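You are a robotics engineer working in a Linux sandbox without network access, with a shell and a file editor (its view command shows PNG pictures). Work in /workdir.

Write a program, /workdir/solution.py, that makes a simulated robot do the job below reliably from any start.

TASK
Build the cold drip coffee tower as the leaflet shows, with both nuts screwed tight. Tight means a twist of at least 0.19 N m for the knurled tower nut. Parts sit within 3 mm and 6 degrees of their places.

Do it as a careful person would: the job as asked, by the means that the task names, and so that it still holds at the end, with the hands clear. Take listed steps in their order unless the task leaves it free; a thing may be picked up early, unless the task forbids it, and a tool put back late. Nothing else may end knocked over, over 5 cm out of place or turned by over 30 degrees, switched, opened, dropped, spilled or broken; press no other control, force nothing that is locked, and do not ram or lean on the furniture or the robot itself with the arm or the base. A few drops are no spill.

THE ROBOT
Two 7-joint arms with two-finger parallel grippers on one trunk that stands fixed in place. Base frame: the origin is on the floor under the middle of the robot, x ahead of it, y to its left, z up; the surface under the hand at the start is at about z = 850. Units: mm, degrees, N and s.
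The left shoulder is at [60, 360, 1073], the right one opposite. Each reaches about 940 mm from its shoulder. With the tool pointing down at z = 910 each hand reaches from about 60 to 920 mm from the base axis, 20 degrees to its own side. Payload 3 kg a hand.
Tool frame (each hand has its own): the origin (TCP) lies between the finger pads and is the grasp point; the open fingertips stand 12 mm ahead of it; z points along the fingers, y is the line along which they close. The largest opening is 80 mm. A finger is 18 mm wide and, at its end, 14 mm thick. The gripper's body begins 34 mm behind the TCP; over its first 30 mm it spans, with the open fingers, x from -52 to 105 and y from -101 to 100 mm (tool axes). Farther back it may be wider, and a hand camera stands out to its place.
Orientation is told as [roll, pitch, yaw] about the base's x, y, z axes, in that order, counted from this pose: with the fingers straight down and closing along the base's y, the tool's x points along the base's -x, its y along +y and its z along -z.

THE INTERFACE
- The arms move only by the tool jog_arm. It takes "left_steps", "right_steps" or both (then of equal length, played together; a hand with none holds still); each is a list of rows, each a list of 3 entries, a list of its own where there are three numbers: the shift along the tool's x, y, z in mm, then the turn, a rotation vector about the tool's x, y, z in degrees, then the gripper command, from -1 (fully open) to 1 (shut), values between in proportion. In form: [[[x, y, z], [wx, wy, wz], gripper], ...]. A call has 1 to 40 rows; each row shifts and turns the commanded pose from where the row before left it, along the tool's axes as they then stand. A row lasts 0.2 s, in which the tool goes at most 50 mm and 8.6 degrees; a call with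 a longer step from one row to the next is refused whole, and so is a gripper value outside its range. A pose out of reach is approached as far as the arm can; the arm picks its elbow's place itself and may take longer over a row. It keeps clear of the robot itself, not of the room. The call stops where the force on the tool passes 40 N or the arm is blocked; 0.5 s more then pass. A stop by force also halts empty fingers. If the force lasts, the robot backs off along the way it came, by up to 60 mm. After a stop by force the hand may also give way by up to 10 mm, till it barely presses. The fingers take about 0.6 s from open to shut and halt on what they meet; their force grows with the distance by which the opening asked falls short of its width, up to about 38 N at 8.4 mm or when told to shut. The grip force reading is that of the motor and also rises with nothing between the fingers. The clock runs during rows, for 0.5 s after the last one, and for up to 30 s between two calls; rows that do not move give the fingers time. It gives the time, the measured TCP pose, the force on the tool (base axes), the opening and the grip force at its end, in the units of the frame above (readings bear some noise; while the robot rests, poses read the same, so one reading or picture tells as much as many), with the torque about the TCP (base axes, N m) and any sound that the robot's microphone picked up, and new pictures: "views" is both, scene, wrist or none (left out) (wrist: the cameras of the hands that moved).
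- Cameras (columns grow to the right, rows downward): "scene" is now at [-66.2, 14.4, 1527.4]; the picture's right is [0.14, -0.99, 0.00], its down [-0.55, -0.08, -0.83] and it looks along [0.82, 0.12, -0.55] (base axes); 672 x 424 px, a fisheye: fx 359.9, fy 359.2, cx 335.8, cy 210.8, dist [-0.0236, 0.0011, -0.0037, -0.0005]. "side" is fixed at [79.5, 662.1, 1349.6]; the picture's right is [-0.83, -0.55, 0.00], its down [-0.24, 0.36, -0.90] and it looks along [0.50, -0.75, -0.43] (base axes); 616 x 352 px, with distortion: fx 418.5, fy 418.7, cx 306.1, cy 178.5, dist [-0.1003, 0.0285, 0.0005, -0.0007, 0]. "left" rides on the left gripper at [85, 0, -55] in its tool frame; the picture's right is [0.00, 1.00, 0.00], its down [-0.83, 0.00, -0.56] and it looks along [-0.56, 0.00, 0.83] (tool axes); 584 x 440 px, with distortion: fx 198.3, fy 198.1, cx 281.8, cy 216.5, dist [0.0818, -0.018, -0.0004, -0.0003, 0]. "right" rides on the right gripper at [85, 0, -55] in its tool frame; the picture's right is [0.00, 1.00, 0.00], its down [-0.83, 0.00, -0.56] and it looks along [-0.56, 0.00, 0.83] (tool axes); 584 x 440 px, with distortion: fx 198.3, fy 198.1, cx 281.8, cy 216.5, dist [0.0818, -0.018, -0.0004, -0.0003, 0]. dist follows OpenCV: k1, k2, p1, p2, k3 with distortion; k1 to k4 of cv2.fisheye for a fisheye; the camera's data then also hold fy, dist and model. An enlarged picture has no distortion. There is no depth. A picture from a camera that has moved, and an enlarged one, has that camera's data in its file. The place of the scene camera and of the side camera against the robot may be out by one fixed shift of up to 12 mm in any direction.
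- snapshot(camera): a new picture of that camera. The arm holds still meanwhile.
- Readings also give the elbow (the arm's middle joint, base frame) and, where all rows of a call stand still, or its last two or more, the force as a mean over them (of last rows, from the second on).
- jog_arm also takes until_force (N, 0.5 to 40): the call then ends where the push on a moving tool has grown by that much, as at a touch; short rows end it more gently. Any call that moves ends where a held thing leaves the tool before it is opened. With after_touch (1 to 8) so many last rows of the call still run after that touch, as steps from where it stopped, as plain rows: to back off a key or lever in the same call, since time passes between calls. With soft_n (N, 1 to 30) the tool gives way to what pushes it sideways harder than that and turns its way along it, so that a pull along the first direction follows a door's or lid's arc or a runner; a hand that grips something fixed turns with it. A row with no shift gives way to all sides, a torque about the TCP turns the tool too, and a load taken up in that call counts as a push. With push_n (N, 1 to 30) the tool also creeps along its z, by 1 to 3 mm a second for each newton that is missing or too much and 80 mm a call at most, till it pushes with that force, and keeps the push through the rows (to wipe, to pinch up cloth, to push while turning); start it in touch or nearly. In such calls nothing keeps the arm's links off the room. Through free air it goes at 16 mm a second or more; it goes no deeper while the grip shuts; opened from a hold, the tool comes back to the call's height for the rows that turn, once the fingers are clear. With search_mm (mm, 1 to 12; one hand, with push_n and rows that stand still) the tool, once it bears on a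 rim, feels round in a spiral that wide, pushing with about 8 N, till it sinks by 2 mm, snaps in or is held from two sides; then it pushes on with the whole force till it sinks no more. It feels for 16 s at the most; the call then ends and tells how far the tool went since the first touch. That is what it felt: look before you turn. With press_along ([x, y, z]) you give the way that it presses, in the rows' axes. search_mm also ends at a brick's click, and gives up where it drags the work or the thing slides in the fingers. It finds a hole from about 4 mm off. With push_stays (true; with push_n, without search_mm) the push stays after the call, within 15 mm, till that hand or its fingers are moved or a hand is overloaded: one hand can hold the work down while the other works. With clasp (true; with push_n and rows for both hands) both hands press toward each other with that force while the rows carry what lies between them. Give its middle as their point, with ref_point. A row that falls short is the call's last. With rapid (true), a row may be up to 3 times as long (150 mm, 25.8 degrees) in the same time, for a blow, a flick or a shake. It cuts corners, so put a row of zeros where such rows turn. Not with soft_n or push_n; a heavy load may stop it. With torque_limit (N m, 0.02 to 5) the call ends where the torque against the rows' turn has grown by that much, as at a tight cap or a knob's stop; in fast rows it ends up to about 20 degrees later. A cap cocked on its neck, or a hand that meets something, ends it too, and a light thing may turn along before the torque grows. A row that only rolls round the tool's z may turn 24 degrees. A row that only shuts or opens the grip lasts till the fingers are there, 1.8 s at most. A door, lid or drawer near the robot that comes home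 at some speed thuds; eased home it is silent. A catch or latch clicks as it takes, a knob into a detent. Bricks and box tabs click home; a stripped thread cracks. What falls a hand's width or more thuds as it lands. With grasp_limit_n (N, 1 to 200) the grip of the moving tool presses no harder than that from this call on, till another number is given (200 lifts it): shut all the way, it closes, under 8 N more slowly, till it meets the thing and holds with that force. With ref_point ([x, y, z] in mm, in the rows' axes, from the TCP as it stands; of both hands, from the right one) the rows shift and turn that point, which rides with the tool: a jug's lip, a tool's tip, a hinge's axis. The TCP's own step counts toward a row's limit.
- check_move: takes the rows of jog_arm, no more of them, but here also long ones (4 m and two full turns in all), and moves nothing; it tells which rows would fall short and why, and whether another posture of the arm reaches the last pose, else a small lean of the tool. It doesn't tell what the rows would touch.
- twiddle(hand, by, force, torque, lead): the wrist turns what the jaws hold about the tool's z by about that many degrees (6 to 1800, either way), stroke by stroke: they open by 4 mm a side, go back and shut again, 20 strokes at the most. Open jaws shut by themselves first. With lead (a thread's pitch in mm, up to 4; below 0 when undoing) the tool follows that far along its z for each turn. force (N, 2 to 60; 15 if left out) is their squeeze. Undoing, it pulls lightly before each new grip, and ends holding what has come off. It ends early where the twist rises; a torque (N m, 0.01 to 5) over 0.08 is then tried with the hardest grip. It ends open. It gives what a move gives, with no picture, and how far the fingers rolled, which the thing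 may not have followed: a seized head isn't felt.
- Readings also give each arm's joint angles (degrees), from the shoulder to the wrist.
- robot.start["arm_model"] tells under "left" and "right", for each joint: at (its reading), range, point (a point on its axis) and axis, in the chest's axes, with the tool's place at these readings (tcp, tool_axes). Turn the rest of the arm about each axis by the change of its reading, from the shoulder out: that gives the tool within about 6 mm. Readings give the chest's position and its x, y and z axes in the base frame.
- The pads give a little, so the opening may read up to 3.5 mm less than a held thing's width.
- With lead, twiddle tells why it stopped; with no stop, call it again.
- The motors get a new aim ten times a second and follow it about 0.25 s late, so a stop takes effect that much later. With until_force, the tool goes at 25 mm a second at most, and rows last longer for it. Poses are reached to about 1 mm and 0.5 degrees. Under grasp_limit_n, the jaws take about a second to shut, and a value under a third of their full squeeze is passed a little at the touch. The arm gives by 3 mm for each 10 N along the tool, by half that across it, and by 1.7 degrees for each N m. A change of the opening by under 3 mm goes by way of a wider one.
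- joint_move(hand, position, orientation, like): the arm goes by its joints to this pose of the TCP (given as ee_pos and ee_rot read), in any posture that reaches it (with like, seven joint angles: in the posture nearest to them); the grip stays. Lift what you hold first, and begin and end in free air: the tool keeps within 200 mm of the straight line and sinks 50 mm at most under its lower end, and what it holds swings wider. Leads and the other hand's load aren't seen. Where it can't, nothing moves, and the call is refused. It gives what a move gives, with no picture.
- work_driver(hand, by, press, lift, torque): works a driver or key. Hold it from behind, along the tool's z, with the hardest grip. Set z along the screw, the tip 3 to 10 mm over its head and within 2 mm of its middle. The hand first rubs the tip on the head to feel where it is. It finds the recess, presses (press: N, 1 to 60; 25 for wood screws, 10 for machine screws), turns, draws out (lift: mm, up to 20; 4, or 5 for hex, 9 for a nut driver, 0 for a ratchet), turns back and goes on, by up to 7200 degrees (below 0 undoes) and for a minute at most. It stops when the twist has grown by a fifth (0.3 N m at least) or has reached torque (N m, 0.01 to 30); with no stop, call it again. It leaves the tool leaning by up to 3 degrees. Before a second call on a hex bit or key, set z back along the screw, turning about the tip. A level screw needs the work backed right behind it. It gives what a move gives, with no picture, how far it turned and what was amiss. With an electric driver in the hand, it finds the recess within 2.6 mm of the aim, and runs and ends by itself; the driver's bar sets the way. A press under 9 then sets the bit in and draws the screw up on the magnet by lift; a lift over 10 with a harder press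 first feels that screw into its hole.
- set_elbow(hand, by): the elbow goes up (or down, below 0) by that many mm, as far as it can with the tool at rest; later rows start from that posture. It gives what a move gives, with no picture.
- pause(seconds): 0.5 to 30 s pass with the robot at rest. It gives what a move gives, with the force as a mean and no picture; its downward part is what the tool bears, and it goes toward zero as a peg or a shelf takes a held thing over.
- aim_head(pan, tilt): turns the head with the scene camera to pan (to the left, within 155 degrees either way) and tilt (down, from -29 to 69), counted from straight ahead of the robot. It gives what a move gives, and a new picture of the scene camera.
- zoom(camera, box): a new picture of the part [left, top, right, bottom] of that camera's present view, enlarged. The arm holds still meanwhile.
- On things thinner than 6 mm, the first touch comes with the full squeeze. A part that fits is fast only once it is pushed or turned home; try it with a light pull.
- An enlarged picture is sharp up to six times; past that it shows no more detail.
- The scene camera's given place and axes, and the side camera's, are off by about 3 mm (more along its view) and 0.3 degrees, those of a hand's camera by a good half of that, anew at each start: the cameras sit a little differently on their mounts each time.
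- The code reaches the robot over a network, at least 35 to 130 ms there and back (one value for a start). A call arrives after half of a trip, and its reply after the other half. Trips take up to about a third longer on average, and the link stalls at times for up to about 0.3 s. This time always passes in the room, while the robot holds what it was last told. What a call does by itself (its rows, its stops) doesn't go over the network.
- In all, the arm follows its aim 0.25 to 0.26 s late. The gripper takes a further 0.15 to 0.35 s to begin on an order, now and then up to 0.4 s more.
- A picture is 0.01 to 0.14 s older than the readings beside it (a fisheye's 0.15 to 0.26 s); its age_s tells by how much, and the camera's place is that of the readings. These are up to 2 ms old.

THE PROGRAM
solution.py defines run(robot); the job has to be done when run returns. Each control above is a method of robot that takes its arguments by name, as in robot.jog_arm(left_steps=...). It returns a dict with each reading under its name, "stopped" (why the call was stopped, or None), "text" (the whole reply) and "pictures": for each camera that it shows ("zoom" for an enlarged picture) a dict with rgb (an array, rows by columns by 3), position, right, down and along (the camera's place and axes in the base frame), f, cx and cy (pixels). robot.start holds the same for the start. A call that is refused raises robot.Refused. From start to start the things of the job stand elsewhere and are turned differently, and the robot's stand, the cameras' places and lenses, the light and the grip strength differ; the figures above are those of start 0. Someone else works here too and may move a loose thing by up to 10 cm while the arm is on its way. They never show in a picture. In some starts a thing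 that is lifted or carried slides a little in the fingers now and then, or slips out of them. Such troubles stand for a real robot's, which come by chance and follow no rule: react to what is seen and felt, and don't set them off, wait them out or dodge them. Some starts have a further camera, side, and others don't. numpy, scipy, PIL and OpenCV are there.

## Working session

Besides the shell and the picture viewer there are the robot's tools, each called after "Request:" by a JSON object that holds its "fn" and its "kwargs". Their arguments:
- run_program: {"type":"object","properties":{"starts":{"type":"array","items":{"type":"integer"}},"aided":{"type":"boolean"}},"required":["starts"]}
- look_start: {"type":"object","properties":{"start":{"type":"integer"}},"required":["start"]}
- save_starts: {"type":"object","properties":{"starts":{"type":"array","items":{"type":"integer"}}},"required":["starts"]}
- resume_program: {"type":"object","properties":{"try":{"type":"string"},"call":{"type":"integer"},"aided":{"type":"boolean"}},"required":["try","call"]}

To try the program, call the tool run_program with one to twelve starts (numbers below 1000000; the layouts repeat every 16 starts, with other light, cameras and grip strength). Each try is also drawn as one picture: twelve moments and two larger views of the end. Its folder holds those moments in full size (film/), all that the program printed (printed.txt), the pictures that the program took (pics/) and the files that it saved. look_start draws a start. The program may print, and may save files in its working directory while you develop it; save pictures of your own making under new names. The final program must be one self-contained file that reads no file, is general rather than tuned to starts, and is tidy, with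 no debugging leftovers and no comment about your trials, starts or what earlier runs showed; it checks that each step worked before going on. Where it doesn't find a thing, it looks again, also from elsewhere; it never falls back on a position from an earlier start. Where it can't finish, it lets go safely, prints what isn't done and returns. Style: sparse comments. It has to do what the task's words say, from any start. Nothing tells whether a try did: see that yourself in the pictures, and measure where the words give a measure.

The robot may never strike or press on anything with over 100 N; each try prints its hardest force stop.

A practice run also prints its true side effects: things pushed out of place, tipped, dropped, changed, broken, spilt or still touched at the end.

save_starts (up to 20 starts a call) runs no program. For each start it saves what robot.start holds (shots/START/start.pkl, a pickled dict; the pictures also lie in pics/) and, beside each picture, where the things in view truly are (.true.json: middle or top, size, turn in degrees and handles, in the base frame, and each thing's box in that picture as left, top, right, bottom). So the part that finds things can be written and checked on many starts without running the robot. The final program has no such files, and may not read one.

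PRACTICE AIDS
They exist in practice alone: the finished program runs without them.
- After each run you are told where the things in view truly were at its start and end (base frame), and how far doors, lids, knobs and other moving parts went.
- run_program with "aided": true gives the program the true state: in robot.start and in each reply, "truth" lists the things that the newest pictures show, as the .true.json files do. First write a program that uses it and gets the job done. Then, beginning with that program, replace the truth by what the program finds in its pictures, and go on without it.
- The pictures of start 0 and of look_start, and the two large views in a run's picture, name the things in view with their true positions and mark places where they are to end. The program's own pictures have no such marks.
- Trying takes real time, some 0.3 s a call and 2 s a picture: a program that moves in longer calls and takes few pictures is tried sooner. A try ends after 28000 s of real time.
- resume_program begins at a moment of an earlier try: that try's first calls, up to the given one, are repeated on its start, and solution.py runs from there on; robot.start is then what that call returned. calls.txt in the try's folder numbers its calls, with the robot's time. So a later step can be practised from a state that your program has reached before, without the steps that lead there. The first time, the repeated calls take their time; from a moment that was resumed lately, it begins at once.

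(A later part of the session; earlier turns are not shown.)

```bash
cd /workdir; ls; wc -l src/* dev/*; ls data keep shots | head -100
```

```text
data
dev
keep
pics
runs
shots
solution.py
src
start0
   84 src/10_geometry.py
  126 src/20_chain.py
  161 src/30_shapes.py
  238 src/40_vision.py
   34 dev/ba.py
   50 dev/base0.py
   60 dev/collect.py
   30 dev/off.py
   22 dev/rect.py
   14 dev/sheet.py
  819 total
data:
c0.pkl
c1.pkl
c10.pkl
c12.pkl
c13.pkl
c2.pkl
c3.pkl
c4.pkl
c5.pkl
c6.pkl
c7.pkl
c8.pkl
c9.pkl

keep:
004
005
006_start0
006_start11

shots:
0
1
10
11
12
13
14
15
2
3
4
5
6
7
8
9
```

```bash
cd /workdir; cat src/10_geometry.py src/20_chain.py
```

```text
"""Builds the cold drip coffee tower. Units: mm, degrees, N. Poses are 4x4 matrices in the base frame."""
import itertools
from functools import cached_property

import cv2
import numpy as np
from scipy.spatial.transform import Rotation

X, Y, Z = np.eye(3)


class Trouble(Exception):
    """A step did not work out."""


# ---------------------------------------------------------------- geometry

def unit(v):
    v = np.asarray(v, float)
    return v / np.maximum(np.linalg.norm(v, axis=-1, keepdims=True), 1e-12)


def norm(v):
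    return np.linalg.norm(v, axis=-1)


def pose(p=(0, 0, 0), rot=None):
    T = np.eye(4)
    T[:3, 3] = p
    if rot is not None:
        T[:3, :3] = rot
    return T


def shift(x=0.0, y=0.0, z=0.0):
    return pose((x, y, z))


def turn(rotvec):
    return pose(rot=cv2.Rodrigues(np.radians(np.asarray(rotvec, float)))[0])


def rotvec(T):
    return Rotation.from_matrix(T[..., :3, :3]).as_rotvec(degrees=True)


def inv(T):
    return np.linalg.inv(T)


def apply(T, points):
    return np.asarray(points, float) @ T[:3, :3].T + T[:3, 3]


def blend(A, B, s):
    T = turn(s * rotvec(B @ inv(A))) @ A
    T[:3, 3] = (1 - s) * A[:3, 3] + s * B[:3, 3]
    return T


def wrap(angle, period=360):
    return (angle + period / 2) % period - period / 2


def heading(v):
    return np.degrees(np.arctan2(v[..., 1], v[..., 0]))


def lean(T):
    return np.degrees(np.arccos(np.clip(T[..., 2, 2], -1, 1)))


def circle(n):
    a = np.arange(n) * 2 * np.pi / n
    return np.stack([np.cos(a), np.sin(a), 0 * a], -1)


def corners(lo, hi):
    return np.array(list(itertools.product(*zip(lo, hi))), float)


DOWN = pose(rot=np.diag([-1.0, 1.0, -1.0]))


# ---------------------------------------------------------------- the arm's shape and kinematics

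HAND_BODY = np.array([
    [[-21, -102, -118], [21, 102, -34]], [[-29, -45, -115], [29, 45, -75]], [[-53, -17, -85], [-20, 17, -45]],
    [[74, -14, -89], [112, 14, -51]], [[20, -7, -102], [85, 7, -68]], [[-26, -92, -157], [26, 92, -113]]], float)


def hand_boxes(width):
    """Boxes (low and high corner, tool frame) of the hand; the first two are the pads."""
    boxes = []
    for half, y0, y1, z0, z1 in ((9, 0, 14.5, -6, 12), (10, 9, 21, -16, -6), (10.5, 11, 26.5, -34, -16)):
        y0, y1 = y0 + width / 2, y1 + width / 2
        boxes += [[[-half, y0, z0], [half, y1, z1]], [[-half, -y1, z0], [half, -y0, z1]]]
    return np.concatenate([boxes, HAND_BODY])


def hand_gap(tools, boxes, balls):
    """Least distance from the hand, at each tool pose, to the balls (x, y, z, radius)."""
    gaps = np.full(len(tools), 99.0)
    mid, half = boxes.mean(1).astype('f'), (np.ptp(boxes, axis=1) / 2).astype('f')
    for i, T in enumerate(tools):
        p = ((balls[:, :3] - T[:3, 3]) @ T[:3, :3]).astype('f')
        near = (np.abs(p - (30, 0, -140)) < np.add((120, 135, 190), balls[:, 3:])).all(1)
        if near.any():
            p, radius = p[near], balls[near, 3]
            d = np.abs(p[:, None] - mid) - half
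            d = (norm(np.maximum(d, 0)) + np.minimum(d.max(-1), 0)).min(1)
            wrist = np.hypot(np.maximum(norm(p[:, :2]) - 45, 0), np.maximum(np.abs(p[:, 2] + 201) - 89, 0))
            gaps[i] = min(99, (np.minimum(d, wrist) - radius).min())
    return gaps


def segment_gap(a, b, points):
    """Distances (segments by points) from the segments a-b to the points."""
    ab = b - a
    rel = points[None] - a[:, None]
    s = np.clip(np.einsum('nmk,nk->nm', rel, ab) / (ab * ab).sum(1)[:, None], 0, 1)
    return norm(rel - s[..., None] * ab[:, None])


class Chain:
    """Kinematics of one arm, for many postures at once."""

    def __init__(self, start, side):
        model, chest = start['arm_model'][side], pose(start['chest position'], np.transpose(start['chest axes']))
        self.at = np.array(model['at'])
        self.low, self.high = np.transpose(model['range'])
        self.points = apply(chest, model['point'])
        self.axes = unit(model['axis']) @ chest[:3, :3].T
        self.tool = chest @ pose(model['tcp'], Rotation.from_matrix(np.transpose(model['tool_axes'])).as_matrix())
        self.inward = 1 if side == 'right' else -1

    def forward(self, q):
        rot, origin = np.tile(np.eye(3), (len(q), 1, 1)), np.zeros((len(q), 3))
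        points, axes = [], []
        for point, axis, angle in zip(self.points, self.axes, np.radians(q - self.at).T[..., None, None]):
            points.append(rot @ point + origin)
            axes.append(rot @ axis)
            K = np.cross(np.eye(3), axis)
            rot = rot @ (np.eye(3) + np.sin(angle) * K + (1 - np.cos(angle)) * (K @ K))
            origin = points[-1] - rot @ point
        T = np.tile(np.eye(4), (len(q), 1, 1))
        T[:, :3, :3], T[:, :3, 3] = rot, origin
        return T @ self.tool, np.stack(points, 1), np.stack(axes, 1)

    def solve(self, q, goals, rounds=12):
        """The postures that least joint motion leads to from q, and whether they reach the goals."""
        q, miss = np.array(q, float), np.zeros(len(q))
        todo = np.arange(len(q))
        for _ in range(rounds):
            T, points, axes = self.forward(q[todo])
            spin = np.radians(rotvec(goals[todo, :3, :3] @ T[:, :3, :3].transpose(0, 2, 1)))
            error = np.hstack([(goals[todo, :3, 3] - T[:, :3, 3]) / 400, spin])
            J = np.concatenate([np.cross(axes, T[:, None, :3, 3] - points) / 400, axes], 2)
            step = (J @ np.linalg.solve(J.transpose(0, 2, 1) @ J + 1e-3 * np.eye(6), error[..., None]))[..., 0]
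            q[todo] += np.degrees(step / np.maximum(1, np.abs(step).max(1, keepdims=True) / 0.5))
            miss[todo] = norm(error)
            todo = todo[miss[todo] > 1e-3]
            if not len(todo):
                break
        return q, miss < 3e-3

    def slack(self, q):
        """Degrees left before a joint's end or a stretched elbow."""
        return np.minimum(np.minimum(q - self.low, self.high - q).min(-1), 2 * (q[..., 3] - 36))

    def postures(self, goals, swings=(0, 45, 85, -40)):
        """Postures with the elbow at several heights: the index of the goal that each reaches, and its joints."""
        index = np.repeat(np.arange(len(goals)), len(swings))
        swing = np.tile(swings, len(goals))
        wrists = goals[index, :3, 3] - 207 * goals[index, :3, 2] - self.points[0]
        q = np.tile([0.0, 15, 0, 95, 0, 75, 0], (len(index), 1))
        q[:, 0] = self.inward * heading(wrists)
        q += swing[:, None] * np.array([-0.7, 0, 1, 0, -0.4, 0, 0]) + np.abs(swing)[:, None] * np.eye(7)[1] * 0.3
        T, _, axes = self.forward(q)
        roll = heading(np.einsum('nki,nk->ni', T[:, :3, :3], goals[index, :3, 0]))
        q[:, 6] += roll * np.sign((axes[:, 6] * T[:, :3, 2]).sum(1))
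        q, reached = self.solve(q, goals[index], 25)
        middle = (self.low + self.high) / 2
        q = middle + wrap(q - middle)
        good = reached & (self.slack(q) > 8)
        return index[good], q[good]

    def links(self, q):
        """The arm above the hand as capsules (ends and radius)."""
        _, points, axes = self.forward(q)
        shoulder, elbow, wrist = points[:, 1], points[:, 3], points[:, 5]
        fore = axes[:, 4] * np.sign((axes[:, 4] * (wrist - elbow)).sum(1, keepdims=True))
        side = axes[:, 5] * self.inward
        return [(shoulder, elbow, 72), (elbow - 55 * axes[:, 3], elbow + 55 * axes[:, 3], 62),
                (wrist - 384 * fore, wrist - 225 * fore, 58), (wrist - 220 * fore + 45 * side, wrist + 80 * side, 50),
                (wrist - 12 * side, wrist + 85 * side, 57)]

    def arm_gap(self, q, balls, floor):
        gap = np.full(len(q), 99.0)
        for a, b, radius in self.links(q)[1:]:
            gap = np.minimum(gap, np.minimum(a[:, 2], b[:, 2]) - radius - floor)
            ends = np.vstack([a, b])
            reach = radius + 40 + balls[:, 3:]
            near = balls[((balls[:, :3] > ends.min(0) - reach) & (balls[:, :3] < ends.max(0) + reach)).all(1)]
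            for i in range(0, len(q) if len(near) else 0, 200):
                d = segment_gap(a[i:i + 200], b[i:i + 200], near[:, :3]) - near[:, 3] - radius
                gap[i:i + 200] = np.minimum(gap[i:i + 200], d.min(1))
        return gap
```

```bash
cd /workdir; cat src/30_shapes.py src/40_vision.py
```

```text
# ---------------------------------------------------------------- shapes of the parts

def along_polygon(polygon, step):
    """Evenly spread points on a closed polygon, and its direction at each."""
    sides = np.roll(polygon, -1, 0) - polygon
    ends = np.cumsum(norm(sides))
    count = max(8, int(ends[-1] / step))
    s = (np.arange(count) + 0.5) * ends[-1] / count
    i = np.searchsorted(ends, s)
    return polygon[i] + sides[i] - unit(sides[i]) * (ends[i] - s)[:, None], unit(sides[i])


def raised(points, z):
    return np.column_stack([points, np.full(len(points), float(z))])


class Stencil:
    """A filled polygon with holes, shrunk a little so that its own edge doesn't count as inside."""

    def __init__(self, polygons):
        self.low = polygons[0].min(0) - 1
        mask = np.zeros((5 * (polygons[0].max(0) + 1 - self.low)).astype(int)[::-1], np.uint8)
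        cv2.fillPoly(mask, [np.rint(5 * (p - self.low)).astype(np.int32) for p in polygons], 1)
        self.mask = cv2.erode(mask, np.ones((3, 3))) > 0

    def covers(self, a, b):
        rows = np.clip(5 * (b - self.low[1]) + 0.5, 0, self.mask.shape[0] - 1).astype(int)
        columns = np.clip(5 * (a - self.low[0]) + 0.5, 0, self.mask.shape[1] - 1).astype(int)
        return self.mask[rows, columns]


class Turned:
    """A solid of revolution about z; the profile (radius, z) runs up the outside and down the inside."""

    def __init__(self, tone, *profile):
        self.tone, self.profile = tone, np.array(profile, float)
        self.stencil = Stencil([self.profile - (self.profile[:, :1] == 0) * [1, 0]])
        self.heights = self.profile[:, 1].min(), self.profile[:, 1].max()

    def inside(self, p):
        return self.stencil.covers(np.hypot(p[..., 0], p[..., 1]), p[..., 2])

    def edges(self, eye, step):
        points, tangents = [], []
        for (r, z), (r1, z1) in zip(self.profile, np.roll(self.profile, -1, 0)):
            if r > 0:
                ring = circle(max(10, int(2 * np.pi * r / step)))
                points.append(r * ring + z * Z)
                tangents.append(ring[:, [1, 0, 2]] * (-1, 1, 0))
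            if abs(z1 - z) > 2.5 and r > 0:
                cosine = (r + (r1 - r) * (eye[2] - z) / (z1 - z)) / max(np.hypot(*eye[:2]), 1e-6)
                s = (np.arange(count := 1 + int(abs(z1 - z) / step))[:, None] + 0.5) / count
                for side in (-1, 1) if abs(cosine) < 1 else ():
                    angle = np.arctan2(eye[1], eye[0]) + side * np.arccos(cosine)
                    out = np.array([np.cos(angle), np.sin(angle), 0])
                    line = (r1 - r) * out + (z1 - z) * Z
                    points.append(r * out + z * Z + s * line)
                    tangents.append(np.tile(unit(line), (count, 1)))
        return np.vstack(points), np.vstack(tangents)

    def skin(self, step):
        spots = np.vstack([along_polygon(self.profile, step)[0], self.profile])
        return np.vstack([r * circle(max(4, int(2 * np.pi * r / step))) + z * Z for r, z in spots if r > 0])


class Plate:
    """An outline with holes, drawn out from one height to another."""

    def __init__(self, tone, heights, *polygons):
        self.tone, self.heights, self.polygons = tone, heights, [np.array(p, float) for p in polygons]
        self.stencil = Stencil(self.polygons)

    def inside(self, p):
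        low, high = self.heights
        return self.stencil.covers(p[..., 0], p[..., 1]) & (p[..., 2] > low + 0.2) & (p[..., 2] < high - 0.2)

    def edges(self, eye, step):
        points, tangents = map(np.vstack, zip(*(along_polygon(p, step) for p in self.polygons)))
        return np.vstack([raised(points, z) for z in self.heights]), np.tile(raised(tangents, 0), (2, 1))

    def skin(self, step):
        low, high = self.polygons[0].min(0), self.polygons[0].max(0)
        grid = np.mgrid[low[0] + step / 2:high[0]:step, low[1] + step / 2:high[1]:step].reshape(2, -1)
        return np.vstack([self.edges(None, step)[0], raised(grid.T[self.stencil.covers(*grid)], self.heights[1])])


class Shape:
    """A rigid thing made of solids, each given alone or with its pose."""

    def __init__(self, *solids):
        self.solids = [s if isinstance(s, tuple) else (s, np.eye(4)) for s in solids]
        skins = [apply(T, s.skin(5)) for s, T in self.solids]
        self.skin = np.vstack(skins)
        self.tones = np.repeat([s.tone for s, _ in self.solids], [len(s) for s in skins])
        self.height, self.radius = self.skin[:, 2].max(), norm(self.skin[:, :2]).max()
        self.middle = self.height / 2 * Z
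        self.size = norm(self.skin - self.middle).max()

    def placed(self, T):
        return [(s, T @ own) for s, own in self.solids]

    def hides(self, points, eye):
        """Which of the points (own frame) it hides from the eye."""
        ray = unit(eye - points)
        first = np.maximum(((self.middle - points) * ray).sum(1) - self.size, 0)
        steps = first[:, None] + np.r_[0.7, 1.3, 2.2, 3.5, np.arange(5, 2 * self.size, 2 + self.size / 35)]
        probes = points[:, None] + ray[:, None] * steps[..., None]
        hit = np.zeros(steps.shape, bool)
        for solid, T in self.solids:
            if solid.tone != 'glass':
                height = probes @ T[:3, 2] - T[:3, 3] @ T[:3, 2]
                near = (height > solid.heights[0]) & (height < solid.heights[1])
                hit[near] |= solid.inside((probes[near] - T[:3, 3]) @ T[:3, :3])
        return hit.any(1)

    def edges(self, eye, step):
        """Points on the edges and outlines that the eye (own frame) sees, and their directions."""
        found = [(T, *s.edges(apply(inv(T), eye), step)) for s, T in self.solids]
        points = np.vstack([apply(T, p) for T, p, _ in found])
        tangents = np.vstack([t @ T[:3, :3].T for T, _, t in found])
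        shown = ~self.hides(points, eye)
        return points[shown], tangents[shown]


def arc(x, radius, first=0, last=345):
    a = np.radians(np.linspace(first, last, 1 + int((last - first) / 10)))
    return np.column_stack([x + radius * np.cos(a), radius * np.sin(a)])


def shelf(tone, hole):
    half = np.vstack([arc(ROD_X, 14, -90, 90), arc(0, 30, 27.8, 152.2)])
    return Shape(Plate(tone, (0, 10), np.vstack([half, -half]), arc(0, hole), arc(ROD_X, 4.8), arc(-ROD_X, 4.8)))


ROD_X, ROD_TOP, DECK = 62, 257, 20
ROD = Turned('steel', (0, DECK), (4, DECK), (4, ROD_TOP - 1.5), (2.5, ROD_TOP), (0, ROD_TOP))
BASE = Shape(Plate('black', (0, DECK), [(85, 50), (-85, 50), (-85, -50), (85, -50)]),
             Turned('brass', (30.3, DECK), (34, DECK), (34, DECK + 4), (30.3, DECK + 4)),
             (ROD, shift(ROD_X)), (ROD, shift(-ROD_X)))
NAME_PLATE = np.array([(x, -50, z) for x in range(-27, 28, 3) for z in (6, 10, 14)], float)
CARAFE = Shape(Turned('glass', (0, 0), (29, 0), (29, 72), (26, 72), (26, 4), (0, 4)))
FUNNEL = Shape(Turned('black', (5, 0), (25.3, 0), (25.3, 7), (29.5, 7), (29.5, 16), (28, 16), (5, 3)))
COLUMN = Shape(Turned('brass', (5.7, 0), (7.3, 0), (7.3, 100), (5.7, 100), (4.5, 98.8), (4.5, 1.2)))
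DARK_SHELF, PALE_SHELF = shelf('walnut', 16), shelf('beech', 7.5)
GLASS = Shape(Turned('glass', (3.5, 0), (15, 0), (15, 10), (25, 10), (25, 72), (22, 72), (22, 14), (3.5, 14)))
FILTER = Shape(Turned('cream', (0, 0), (21, 0), (21, 4), (0, 4)),
               Turned('steel', (0, 4), (2.5, 4), (2.5, 38.5), (6, 38.5), (6, 48), (5, 49), (0, 49)))
SPREADER = Shape(Turned('steel', (0, 0), (21.3, 0), (21.3, 7), (26.5, 7), (26.5, 16), (25.5, 16), (17, 3), (0, 3)))
NUT = Shape(Turned('brass', (4.5, 0), (12.7, 0), (12.7, 16.5), (11, 18.5), (0, 18.5), (0, 16), (4.5, 16)))
VALVE_BODY = Turned('brass', (0, 0), (2, 0), (6.6, 8), (6.6, 24.5), (20, 24.5), (20, 33.5), (19, 34.5), (8, 34.5),
                    (8, 47), (7, 48), (0, 48))
VALVE = Shape(VALVE_BODY, (Turned('black', (0, 20), (2.3, 20), (2.3, 26), (4.6, 26), (4.6, 35), (0, 35)),
                           shift(z=29.5) @ turn(90 * X)))
BUNG = Shape(Turned('red', (8.4, 0), (13.7, 0), (13.7, 11), (12.7, 12), (8.4, 12)))
TANK = Shape(Turned('glass', (14.2, 0), (19, 0), (19, 12), (29, 12), (29, 30), (29, 46), (29, 62), (29, 78), (29, 92),
                    (26, 92), (26, 16), (14.2, 16)))
LID = Shape(Turned('walnut', (0, 0), (25.3, 0), (25.3, 7), (29.5, 7), (29.5, 11), (27.5, 13), (0, 13)),
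            Turned('brass', (0, 13), (7.5, 13), (7.5, 25.5), (6, 27), (0, 27)))
HOLDER = Shape(Turned('tray', (7.5, 0), (12, 0), (12, 25), (7.5, 25)))


# ---------------------------------------------------------------- pictures

# Ranges of lightness, warmth and greenness (log units, against the counter).
TONES = {}


def hues(rgb):
    r, g, b = np.moveaxis(np.log(cv2.GaussianBlur(rgb.astype('f'), (0, 0), 0.8) + 4), -1, 0)
    return np.dstack([(r + g + b) / 3, r - b, 2 * g - r - b])


def sample(image, uv):
    """The image at the pixels uv (..., 2); zero outside."""
    flat = np.zeros((-(-uv[..., 0].size // 1024) * 1024 or 1024, 2), 'f')
    flat[:uv[..., 0].size] = uv.reshape(-1, 2)
    values = cv2.remap(image, flat.reshape(-1, 1024, 2), None, cv2.INTER_LINEAR)
    return values.reshape(len(flat), *image.shape[2:])[:uv[..., 0].size].reshape(uv.shape[:-1] + image.shape[2:])


class View:
    """A picture without distortion, with its camera's pose and the hand that is in it."""

    def __init__(self, rgb, camera, f, centre, tool, width, cast):
        self.rgb, self.camera, self.f, self.centre = rgb, camera, f, np.array(centre)
        self.tool, self.width, self.cast = tool, width, cast
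        self.cache = {}

    @property
    def eye(self):
        return self.camera[:3, 3]

    def project(self, points):
        p = (points - self.eye) @ self.camera[:3, :3]
        return p[..., :2] / np.maximum(p[..., 2:], 1) * self.f + self.centre

    def scale(self, point):
        """Pixels per mm there."""
        return self.f / max((point - self.eye) @ self.camera[:3, 2], 20)

    def sees(self, points):
        """Which points are in the picture and not behind the hand."""
        shown = sample(self.filled, self.project(points)) > 0
        eye = apply(inv(self.tool), self.eye)
        rays = apply(inv(self.tool), points[shown]) - eye + 1e-9
        free = np.ones(len(rays), bool)
        for low, high in hand_boxes(self.width)[:7]:
            a, b = (low - eye) / rays, (high - eye) / rays
            enter, leave = np.minimum(a, b).max(1), np.maximum(a, b).min(1)
            free &= (enter > leave) | (enter > 0.995) | (leave < 0)
        shown[shown] = free
        return shown

    @cached_property
    def filled(self):
        return cv2.erode(cv2.dilate(self.rgb.any(2).astype('B'), np.ones((5, 5))), np.ones((11, 11)), borderValue=0)

    @cached_property
    def colour(self):
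        colour = hues(self.rgb)
        return colour - np.float32([np.percentile(colour[self.filled > 0][::7, 0], 80), *self.cast])

    def tone(self, name):
        if name not in self.cache:
            low, high = np.transpose(TONES[name])
            smooth = cv2.GaussianBlur(self.colour, (0, 0), 1.2)
            self.cache[name] = ((smooth > low) & (smooth < high)).all(2).astype('B')
        return self.cache[name]

    @cached_property
    def edges(self):
        """Edge strength (0 to 1 whatever the contrast) times the cosine and sine of twice the edge's angle."""
        r, g, b = np.moveaxis(np.log(self.rgb.astype('f') + 20), -1, 0)
        xx = yy = xy = 0
        for channel, blur in (((r + g + b) / 3, 0.8), (0.8 * (r - b), 1.1), (0.8 * (2 * g - r - b), 1.3)):
            dy, dx = np.gradient(cv2.GaussianBlur(channel, (0, 0), blur))
            xx, yy, xy = xx + dx * dx, yy + dy * dy, xy + dx * dy
        slope = np.sqrt(xx + yy)
        ridge = np.maximum(slope - 0.7 * cv2.GaussianBlur(slope, (0, 0), 2.5), 0)
        grain = np.percentile(slope[self.filled > 0][::7], 30)
        strength = self.filled * ridge / (cv2.dilate(ridge, np.ones((5, 5))) + 1.2 * grain + 1e-3)
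        return (np.dstack([xx - yy, 2 * xy]) * (strength / (xx + yy + 1e-12))[..., None]).astype('f')

    def soft_edges(self, pixels):
        level = int(np.clip(round(2 * np.log2(pixels)), 0, 8))
        if level not in self.cache:
            self.cache[level] = cv2.GaussianBlur(self.edges, (0, 0), 2 ** (level / 2)) * 2 ** (level / 2)
        return self.cache[level]


# ---------------------------------------------------------------- fitting shapes to pictures

def nudged(T, frame, twist):
    """T shifted and turned by the twist, about the frame's origin and along its axes."""
    return frame @ pose(twist[:3]) @ turn(twist[3:]) @ inv(frame) @ T


class Outline:
    """A shape's edges as one view should show them."""

    def __init__(self, shape, T, view, step, screens=()):
        points, tangents = shape.edges(apply(inv(T), view.eye), step)
        points, tangents = apply(T, points), tangents @ T[:3, :3].T
        shown = view.sees(points)
        for other, at in screens:
            shown &= ~other.hides(apply(inv(at), points), apply(inv(at), view.eye))
        self.view, self.points, self.share = view, points[shown], shown.mean()
        self.uv = view.project(self.points)
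        self.normals = unit(view.project(self.points + 0.1 * tangents[shown]) - self.uv)[:, ::-1] * (1, -1)
        nx, ny = self.normals.T
        self.doubled = np.column_stack([nx * nx - ny * ny, 2 * nx * ny]).astype('f')
        self.scale = view.scale(self.points.mean(0)) if shown.any() else 1

    def flow(self, frame):
        """Pixels moved (points by 2 by 6) per mm and degree of a twist."""
        axes = frame[:3, :3].T
        moves = np.concatenate([np.broadcast_to(axes, (len(self.points), 3, 3)),
                                np.radians(np.cross(axes, self.points[:, None] - frame[:3, 3]))], 1)
        return 10 * (self.view.project(self.points[:, None] + 0.1 * moves) - self.uv[:, None]).transpose(0, 2, 1)

    def evidence(self, offsets):
        field = sample(self.view.edges, self.uv[:, None] + offsets[:, None] * self.normals[:, None])
        strength = norm(field) + 1e-6
        return strength * np.maximum((field * self.doubled[:, None]).sum(-1) / strength, 0) ** 4

    def support(self, slack=0.3):
        return self.evidence(np.linspace(-1, 1, 5) * (0.7 + slack * self.scale)).max(1, initial=0)


def outlines(shape, T, views, step, screens=()):
    middle = apply(T, shape.middle)
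    near = [v for v in views if (np.abs(v.project(middle) - np.divide(v.rgb.shape[1::-1], 2))
                                 < np.divide(v.rgb.shape[1::-1], 2) + 1.5 * shape.size * v.scale(middle)).all()]
    return [o for o in (Outline(shape, T, v, step, screens) for v in near) if len(o.points) > 12]


def pull(lines, flows, reach, spread, offset):
    """The step of the unknowns that draws the outlines onto the edges within reach (mm)."""
    terms = []
    for line, flow in zip(lines, flows):
        width = max(reach * line.scale, 0.9)
        offsets = np.linspace(-3, 3, int(np.clip(6 * width, 11, 61))) * width
        terms.append((np.einsum('nk,nkj->nj', line.normals, flow), offsets, line.evidence(offsets) ** 2, width))
    stiffness = np.diag(1 / np.square(spread))
    step = np.zeros(len(spread))
    for _ in range(5):
        A, b = stiffness.copy(), -stiffness @ offset
        for J, offsets, evidence, width in terms:
            weight = evidence * np.exp(-0.5 * ((offsets - (J @ step)[:, None]) / width) ** 2)
            target = weight @ offsets / (weight.sum(1) + 1e-9)
            trust = weight.max(1) / (weight.max(1) + 0.1) / (4 * width ** 2)
            A += (J.T * trust) @ J
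            b += (J.T * trust) @ target
        step = np.linalg.solve(A, b)
    return step


def polish(shape, T, views, spread, frame=None, screens=(), reaches=(1.5, 0.8, 0.4, 0.2)):
    """The pose near T that fits best; spread is how far (mm and degrees along the frame's axes) T may be out."""
    frame = pose(apply(T, shape.middle)) if frame is None else frame
    twist = np.zeros(6)
    for reach in reaches:
        lines = outlines(shape, nudged(T, frame, twist), views, 1.2 + shape.size / 30, screens)
        twist += pull(lines, [line.flow(frame) for line in lines], reach, spread, twist)
    return nudged(T, frame, twist)


def seek(shape, T, views, spread, frame=None, screens=(), blurs=(2.5, 1.5, 0.8), tries=600):
    """A wider search by ever closer random trials. Gives the pose and a rough measure of its fit."""
    frame = pose(apply(T, shape.middle)) if frame is None else frame
    random, twist, scatter, best = np.random.default_rng(0), np.zeros(6), np.array(spread, float), 0
    for blur in blurs:
        lines = outlines(shape, nudged(T, frame, twist), views, 3 + shape.size / 15, screens)
        if not lines:
            return T, 0
        flows = [line.flow(frame).reshape(-1, 6).T.astype('f') for line in lines]
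        steps = np.zeros((1, 6))
        for _ in range(2):
            steps = np.vstack([steps, steps[random.integers(len(steps), size=tries // 2)]
                               + random.normal(size=(tries // 2, 6)) * scatter])
            fits = sum(sample(line.view.soft_edges(blur * line.scale),
                              line.uv.astype('f') + (steps.astype('f') @ flow).reshape(len(steps), -1, 2))
                       .reshape(len(steps), -1) @ line.doubled.ravel() for line, flow in zip(lines, flows))
            fits = fits / sum(len(line.points) for line in lines)
            order = np.argsort(0.003 * (((twist + steps) / spread) ** 2).sum(1) - fits)[:6]
            steps, best, scatter = steps[order], fits[order[0]], 0.62 * scatter
        twist += steps[0]
    return nudged(T, frame, twist), best


def edge_match(shape, T, views, screens=(), slack=0.3):
    lines = outlines(shape, T, views, 1.2 + shape.size / 30, screens)
    if not lines:
        return 0
    return np.concatenate([line.support(slack) for line in lines]).mean() * min(1, 4 * sum(o.share for o in lines))


def tone_match(shape, T, views, screens=()):
    """The share of the shape's skin that shows in its own colour."""
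    votes = [np.zeros(3)]
    for view in views:
        points = apply(T, shape.skin + 0.08 * (shape.middle - shape.skin) * (shape.size < 70))
        shown = view.sees(points)
        for other, at in ((shape, T), *screens):
            shown[shown] = ~other.hides(apply(inv(at) @ T, shape.skin[shown]), apply(inv(at), view.eye))
        votes += [sample(view.tone(t), view.project(points[shown & (shape.tones == t)])) for t in set(shape.tones)]
    return np.concatenate(votes).mean()


def top_view(views, level):
    """Pictures taken from one place, joined into one that looks straight down."""
    eye, grain = views[0].eye, 0.9
    low, high = np.array([230, eye[1] - 520]), np.array([1060, eye[1] + 520])
    x, y = np.mgrid[high[0]:low[0]:-grain, high[1]:low[1]:-grain]
    ground, joined = np.dstack([x, y, np.full_like(x, level)]), np.zeros(x.shape + (3,), 'f')
    for view in sorted(views, key=lambda v: v.f):
        uv = view.project(ground).astype('f')
        inside = cv2.remap(view.filled, uv, None, cv2.INTER_NEAREST) > 0
        tile = cv2.remap(view.rgb.astype('f'), uv, None, cv2.INTER_LINEAR) + 0.01
        shared = inside & (joined[..., 1] > 0)
        gain = np.median(joined[shared] / tile[shared]) if shared.sum() > 200 else 1
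        joined[inside] = gain * tile[inside]
    camera = pose(eye, np.column_stack([-Y, -X, -Z]))
    return View(joined, camera, (eye[2] - level) / grain, (high - eye[:2])[::-1] / grain, views[0].tool,
                views[0].width, views[0].cast)


def counter_cast(views):
    """Warmth and greenness of the counter: the commonest colour among the light pixels."""
    pixels = []
    for view in views:
        colour = cv2.blur(hues(view.rgb), (5, 5))[view.filled > 0][::11]
        pixels.append(colour[colour[:, 0] > np.percentile(colour[:, 0], 55), 1:])
    pixels = np.vstack(pixels)
    counts = np.histogram2d(*pixels.T, bins=120, range=[(-0.6, 0.6)] * 2)[0]
    cast = np.array(np.unravel_index(cv2.GaussianBlur(counts, (0, 0), 1.5).argmax(), counts.shape)) / 100 - 0.595
    return np.median(pixels[norm(pixels - cast) < 0.04], 0)
```

```bash
cd /workdir; cat dev/collect.py dev/off.py dev/sheet.py dev/rect.py
```

```text
import pickle, time
def tool_of(r,h): return pose(r[h+'_ee_pos'],Rotation.from_euler('xyz',r[h+'_ee_rot'],degrees=True).as_matrix())@DOWN
def cam_of(p): return pose(p['position'],np.transpose([p['right'],p['down'],p['along']]))
def run(robot):
    S={'r':robot.start}; st=robot.start; log=[]
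    ch={h:Chain(st,h) for h in('left','right')}
    mount={h:inv(tool_of(st,h))@cam_of(st['pictures'][h]) for h in ch}
    truth={}
    def note(r):
        for t in r.get('truth',[]): truth[(t['name'],tuple(t['centre']))]=t
    note(st)
    def err(h,T):
        M=tool_of(S['r'],h); return np.round(M[:3,3]-T[:3,3],1).tolist(),np.round(rotvec(M@inv(T)),2).tolist()
    def jog(h,T,step=40,rest=0,**kw):
        A=tool_of(S['r'],h); n=max(1,int(np.ceil(max(norm(T[:3,3]-A[:3,3])/step,norm(rotvec(inv(A)@T))/8))))
        P=[blend(A,T,s) for s in np.linspace(0,1,n+1)]+[T]*rest
        S['r']=robot.jog_arm(**{h+'_steps':[[(inv(a)@b)[:3,3].tolist(),rotvec(inv(a)@b).tolist(),-1] for a,b in zip(P,P[1:])]},**kw)
        out.append(('jog',n,rest,err(h,T),S['r']['stopped']))
    def swing(h,T):
        i,q=ch[h].postures(T[None],(0,30,60))
        if not len(i): out.append('noik'); return False
        t=S['r']['t']; q0=np.array(S['r'][h+'_joint angles'])
        try: S['r']=robot.joint_move(hand=h,position=T[:3,3].tolist(),orientation=Rotation.from_matrix((T@DOWN)[:3,:3]).as_euler('xyz',degrees=True).tolist(),like=q[0].tolist())
        except robot.Refused as e: out.append(str(e)); return False
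        out.append(('swing',err(h,T),S['r']['stopped'],round(S['r']['t']-t,1),int(np.abs(q[0]-q0).max()),np.round(S['r'][h+'_joint angles']-q[0]).tolist()))
        return True
    def zoom(h,P,tag):
        L=st['pictures'][h]; c=apply(inv(tool_of(S['r'],h)@mount[h]),P)
        xy=c[:,:2]/np.maximum(c[:,2:],1); xy/=np.maximum(1,norm(xy)[:,None]/1.7); r2=(xy**2).sum(1)[:,None]
        uv=xy*(1+L['dist'][0]*r2+L['dist'][1]*r2**2)*L['f']+[L['cx'],L['cy']]
        H,W=L['rgb'].shape[:2]
        lo=np.clip(uv.min(0),0,[W,H]); hi=np.clip(uv.max(0),0,[W,H])
        if (hi-lo).min()<10: return
        z=robot.zoom(camera=h,box=np.r_[lo,hi].tolist()); note(z); z=dict(z['pictures']['zoom'])
        z['rgb']=cv2.imencode('.png',z['rgb'])[1]; log.append(dict(tag=tag,hand=h,tool=tool_of(S['r'],h),pic=z,box=np.r_[lo,hi],q=S['r'][h+'_joint angles']))
    out=[]
    base=[t for t in st['truth'] if t['name']=='tower base'][0]; B=np.array(base['centre']); B[2]=870
    for h,s in(('left',1),('right',-1)):
        T=tool_of(S['r'],h); T[2,3]=1240; jog(h,T); swing(h,shift(440,s*400,1250)@DOWN)
    for h,s in(('left',1),('right',-1)):
        for k,(x,y,p) in enumerate(((440,400,0),(440,80,0),(640,230,6))):
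            swing(h,shift(x,s*y,1250 if k<2 else 1215)@turn([0,p,0])@DOWN) or swing(h,shift(x-100,s*y,1200)@turn([0,p,0])@DOWN)
            for x0,x1 in((260,600),(590,1020)):
                for y0 in(-560,-280,0,280):
                    if abs(y0+140-s*y)<400: zoom(h,corners((x0,y0-5,850),(x1,y0+285,850)),f'survey{k}')
            if h=='right' and k!=1 and base['yaw']==169: zoom(h,corners((520,-850,850),(900,-400,850)),f'sink{k}')
        for k,(yaw,az,el) in enumerate(((0,180,70),(-s*80,180-s*80,70),(-s*160,180,60),(s*50,180-s*50,55),(0,180,45),(-s*150,180-s*140,75))):
            d=apply(turn([0,0,az])@turn([0,-el,0]),X); eye=B+d*400/d[2]**.7
            R=turn([0,0,yaw])@DOWN; a=apply(R,unit([-.35,0,1])); w=np.cross(a,-d)
            R=turn(unit(w)*np.degrees(np.arccos(a@-d)))@R
            T=pose(eye)@R@shift(-85,0,55)
            if T[2,3]<1140: T[2,3]=1140
            if swing(h,T):
                zoom(h,B+corners((-95,-95,-10),(95,95,10)),f'base{k}')
                if k in(0,4): zoom(h,B+corners((-75,-75,130),(75,75,240)),f'tips{k}')
                if k==0:
                    zoom(h,apply(T,corners((-10,-60,-8),(10,60,14))),'fingers')
        swing(h,shift(440,s*400,1250)@DOWN)
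    pickle.dump(dict(log=log,truth=list(truth.values()),out=out,mount=mount),open('log.pkl','wb'))
    import os
import glob,pickle,time,sys
for f in sorted(glob.glob('/workdir/src/*.py')): exec(compile(open(f).read(),f,'exec'))
def cam_of(p): return pose(p['position'],Rotation.from_matrix(np.transpose([p['right'],p['down'],p['along']])).as_matrix())
def mkview(l,cast=(0,0)):
    p=l['pic']; return View(cv2.imdecode(p['rgb'],1),cam_of(p),p['f'],(p['cx'],p['cy']),l['tool'],80,cast)
def survey(s):
    d=pickle.load(open(f'/workdir/data/c{s}.pkl','rb')); V=[]; d['cast']={}
    for h in('left','right'):
        v=[top_view([mkview(l) for l in d['log'] if l['hand']==h and l['tag']==f'survey{k}'],850) for k in range(3)]
        d['cast'][h]=c=counter_cast(v)
        for x in v: x.cast=c
        V+=v
    return d,V
SH={'tower base':BASE,'glass carafe':CARAFE,'carafe funnel':FUNNEL,'brass column':COLUMN,'dark shelf':DARK_SHELF,'pale shelf':PALE_SHELF,'grounds glass':GLASS,'filter disc':FILTER,'drip spreader':SPREADER,'drip valve':VALVE,'tank bung':BUNG,'water tank':TANK,'tank lid':LID}
def truth_pose(t): return shift(t['centre'][0],t['centre'][1],t['foot_top_z'][0])@turn([0,0,t['yaw']])@(shift(0,7.5) if 'valve' in t['name'] else np.eye(4))
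def draw(view,items,crop=None,size=300,gain=1.5,step=2):
    im=np.clip(view.rgb*gain,0,255).astype('B')
    if crop is None: k=size/im.shape[1]; o=np.zeros(2); hh=int(im.shape[0]*k)
    else:
        r=crop[1]*view.scale(crop[0]); o=view.project(crop[0])-r; k=size/2/r; hh=size
    im=cv2.warpAffine(im,np.array([[k,0,-o[0]*k],[0,k,-o[1]*k]]),(size,hh),flags=cv2.INTER_CUBIC)
    for sh,T in items:
        L=Outline(sh,T,view,step)
        for p,s in zip((L.uv-o)*k,L.support()): cv2.circle(im,(int(p[0]*8),int(p[1]*8)),7,(0,255,0) if s>.3 else (255,0,0),-1,cv2.LINE_AA,3)
    return im
def grid(ims,cols,out='/workdir/pics/s.png'):
    h=max(i.shape[0] for i in ims); w=max(i.shape[1] for i in ims); W=np.zeros((-(-len(ims)//cols)*h,cols*w,3),'B')
    for k,i in enumerate(ims): W[k//cols*h:k//cols*h+i.shape[0],k%cols*w:k%cols*w+i.shape[1]]=i
    cv2.imwrite(out,W[...,::-1])
np.set_printoptions(suppress=True,linewidth=200,precision=2)
import sys
from PIL import Image, ImageDraw
def sheet(files,out,cols=3,size=500,gain=1.4):
    rows=(len(files)+cols-1)//cols
    ims=[Image.open(f).convert('RGB') for f in files]
    hh=max(int(m.height*size/max(m.size)) for m in ims)
    W=Image.new('RGB',(cols*size,rows*hh))
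    for i,(f,m) in enumerate(zip(files,ims)):
        k=size/max(m.size); m=m.resize((int(m.width*k),int(m.height*k)),Image.LANCZOS).point(lambda v:min(255,int(v*gain)))
        ImageDraw.Draw(m).text((2,2),f.split('/')[-1][:-4],fill=(255,255,0))
        W.paste(m,((i%cols)*size,(i//cols)*hh))
    W.save(out)
if __name__=='__main__':
    sheet(sys.argv[4:],sys.argv[1],int(sys.argv[2]),int(sys.argv[3]))
import numpy as np, cv2, json
def load(f):
    d=json.load(open(f[:-4]+'.json')); d['rgb']=cv2.imread(f)[...,::-1].copy(); return d
def proj(d,P):
    C=np.array([d['right'],d['down'],d['along']]); X=(P-np.array(d['position']))@C.T
    return X[...,:2]/X[...,2:]*d['f']+[d['cx'],d['cy']]
def rect(d,O,u,v,ur,vr,k,grid=10,gain=1.4):
    us=np.arange(ur[0],ur[1],1/k); vs=np.arange(vr[0],vr[1],1/k)
    P=np.array(O)+us[None,:,None]*np.array(u)+vs[:,None,None]*np.array(v)
    uv=proj(d,P).astype(np.float32)
    im=cv2.remap(d['rgb'],uv[...,0],uv[...,1],cv2.INTER_CUBIC)
    im=np.clip(im*gain,0,255).astype(np.uint8); o=im.copy()
    for a in range(int(np.ceil(ur[0]/grid))*grid,int(ur[1]),grid):
        x=int(round((a-ur[0])*k)); cv2.line(o,(x,0),(x,9999),(255,0,0),1)
    for a in range(int(np.ceil(vr[0]/grid))*grid,int(vr[1]),grid):
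        x=int(round((a-vr[0])*k)); cv2.line(o,(0,x),(9999,x),(255,0,0),1)
    im=cv2.addWeighted(im,.7,o,.3,0)
    for a in range(int(np.ceil(ur[0]/grid/2))*grid*2,int(ur[1]),grid*2):
        cv2.putText(im,str(a),(int((a-ur[0])*k),10),0,.35,(255,255,0))
    for a in range(int(np.ceil(vr[0]/grid/2))*grid*2,int(vr[1]),grid*2):
        cv2.putText(im,str(a),(0,int((a-vr[0])*k)),0,.35,(255,255,0))
    return im
```

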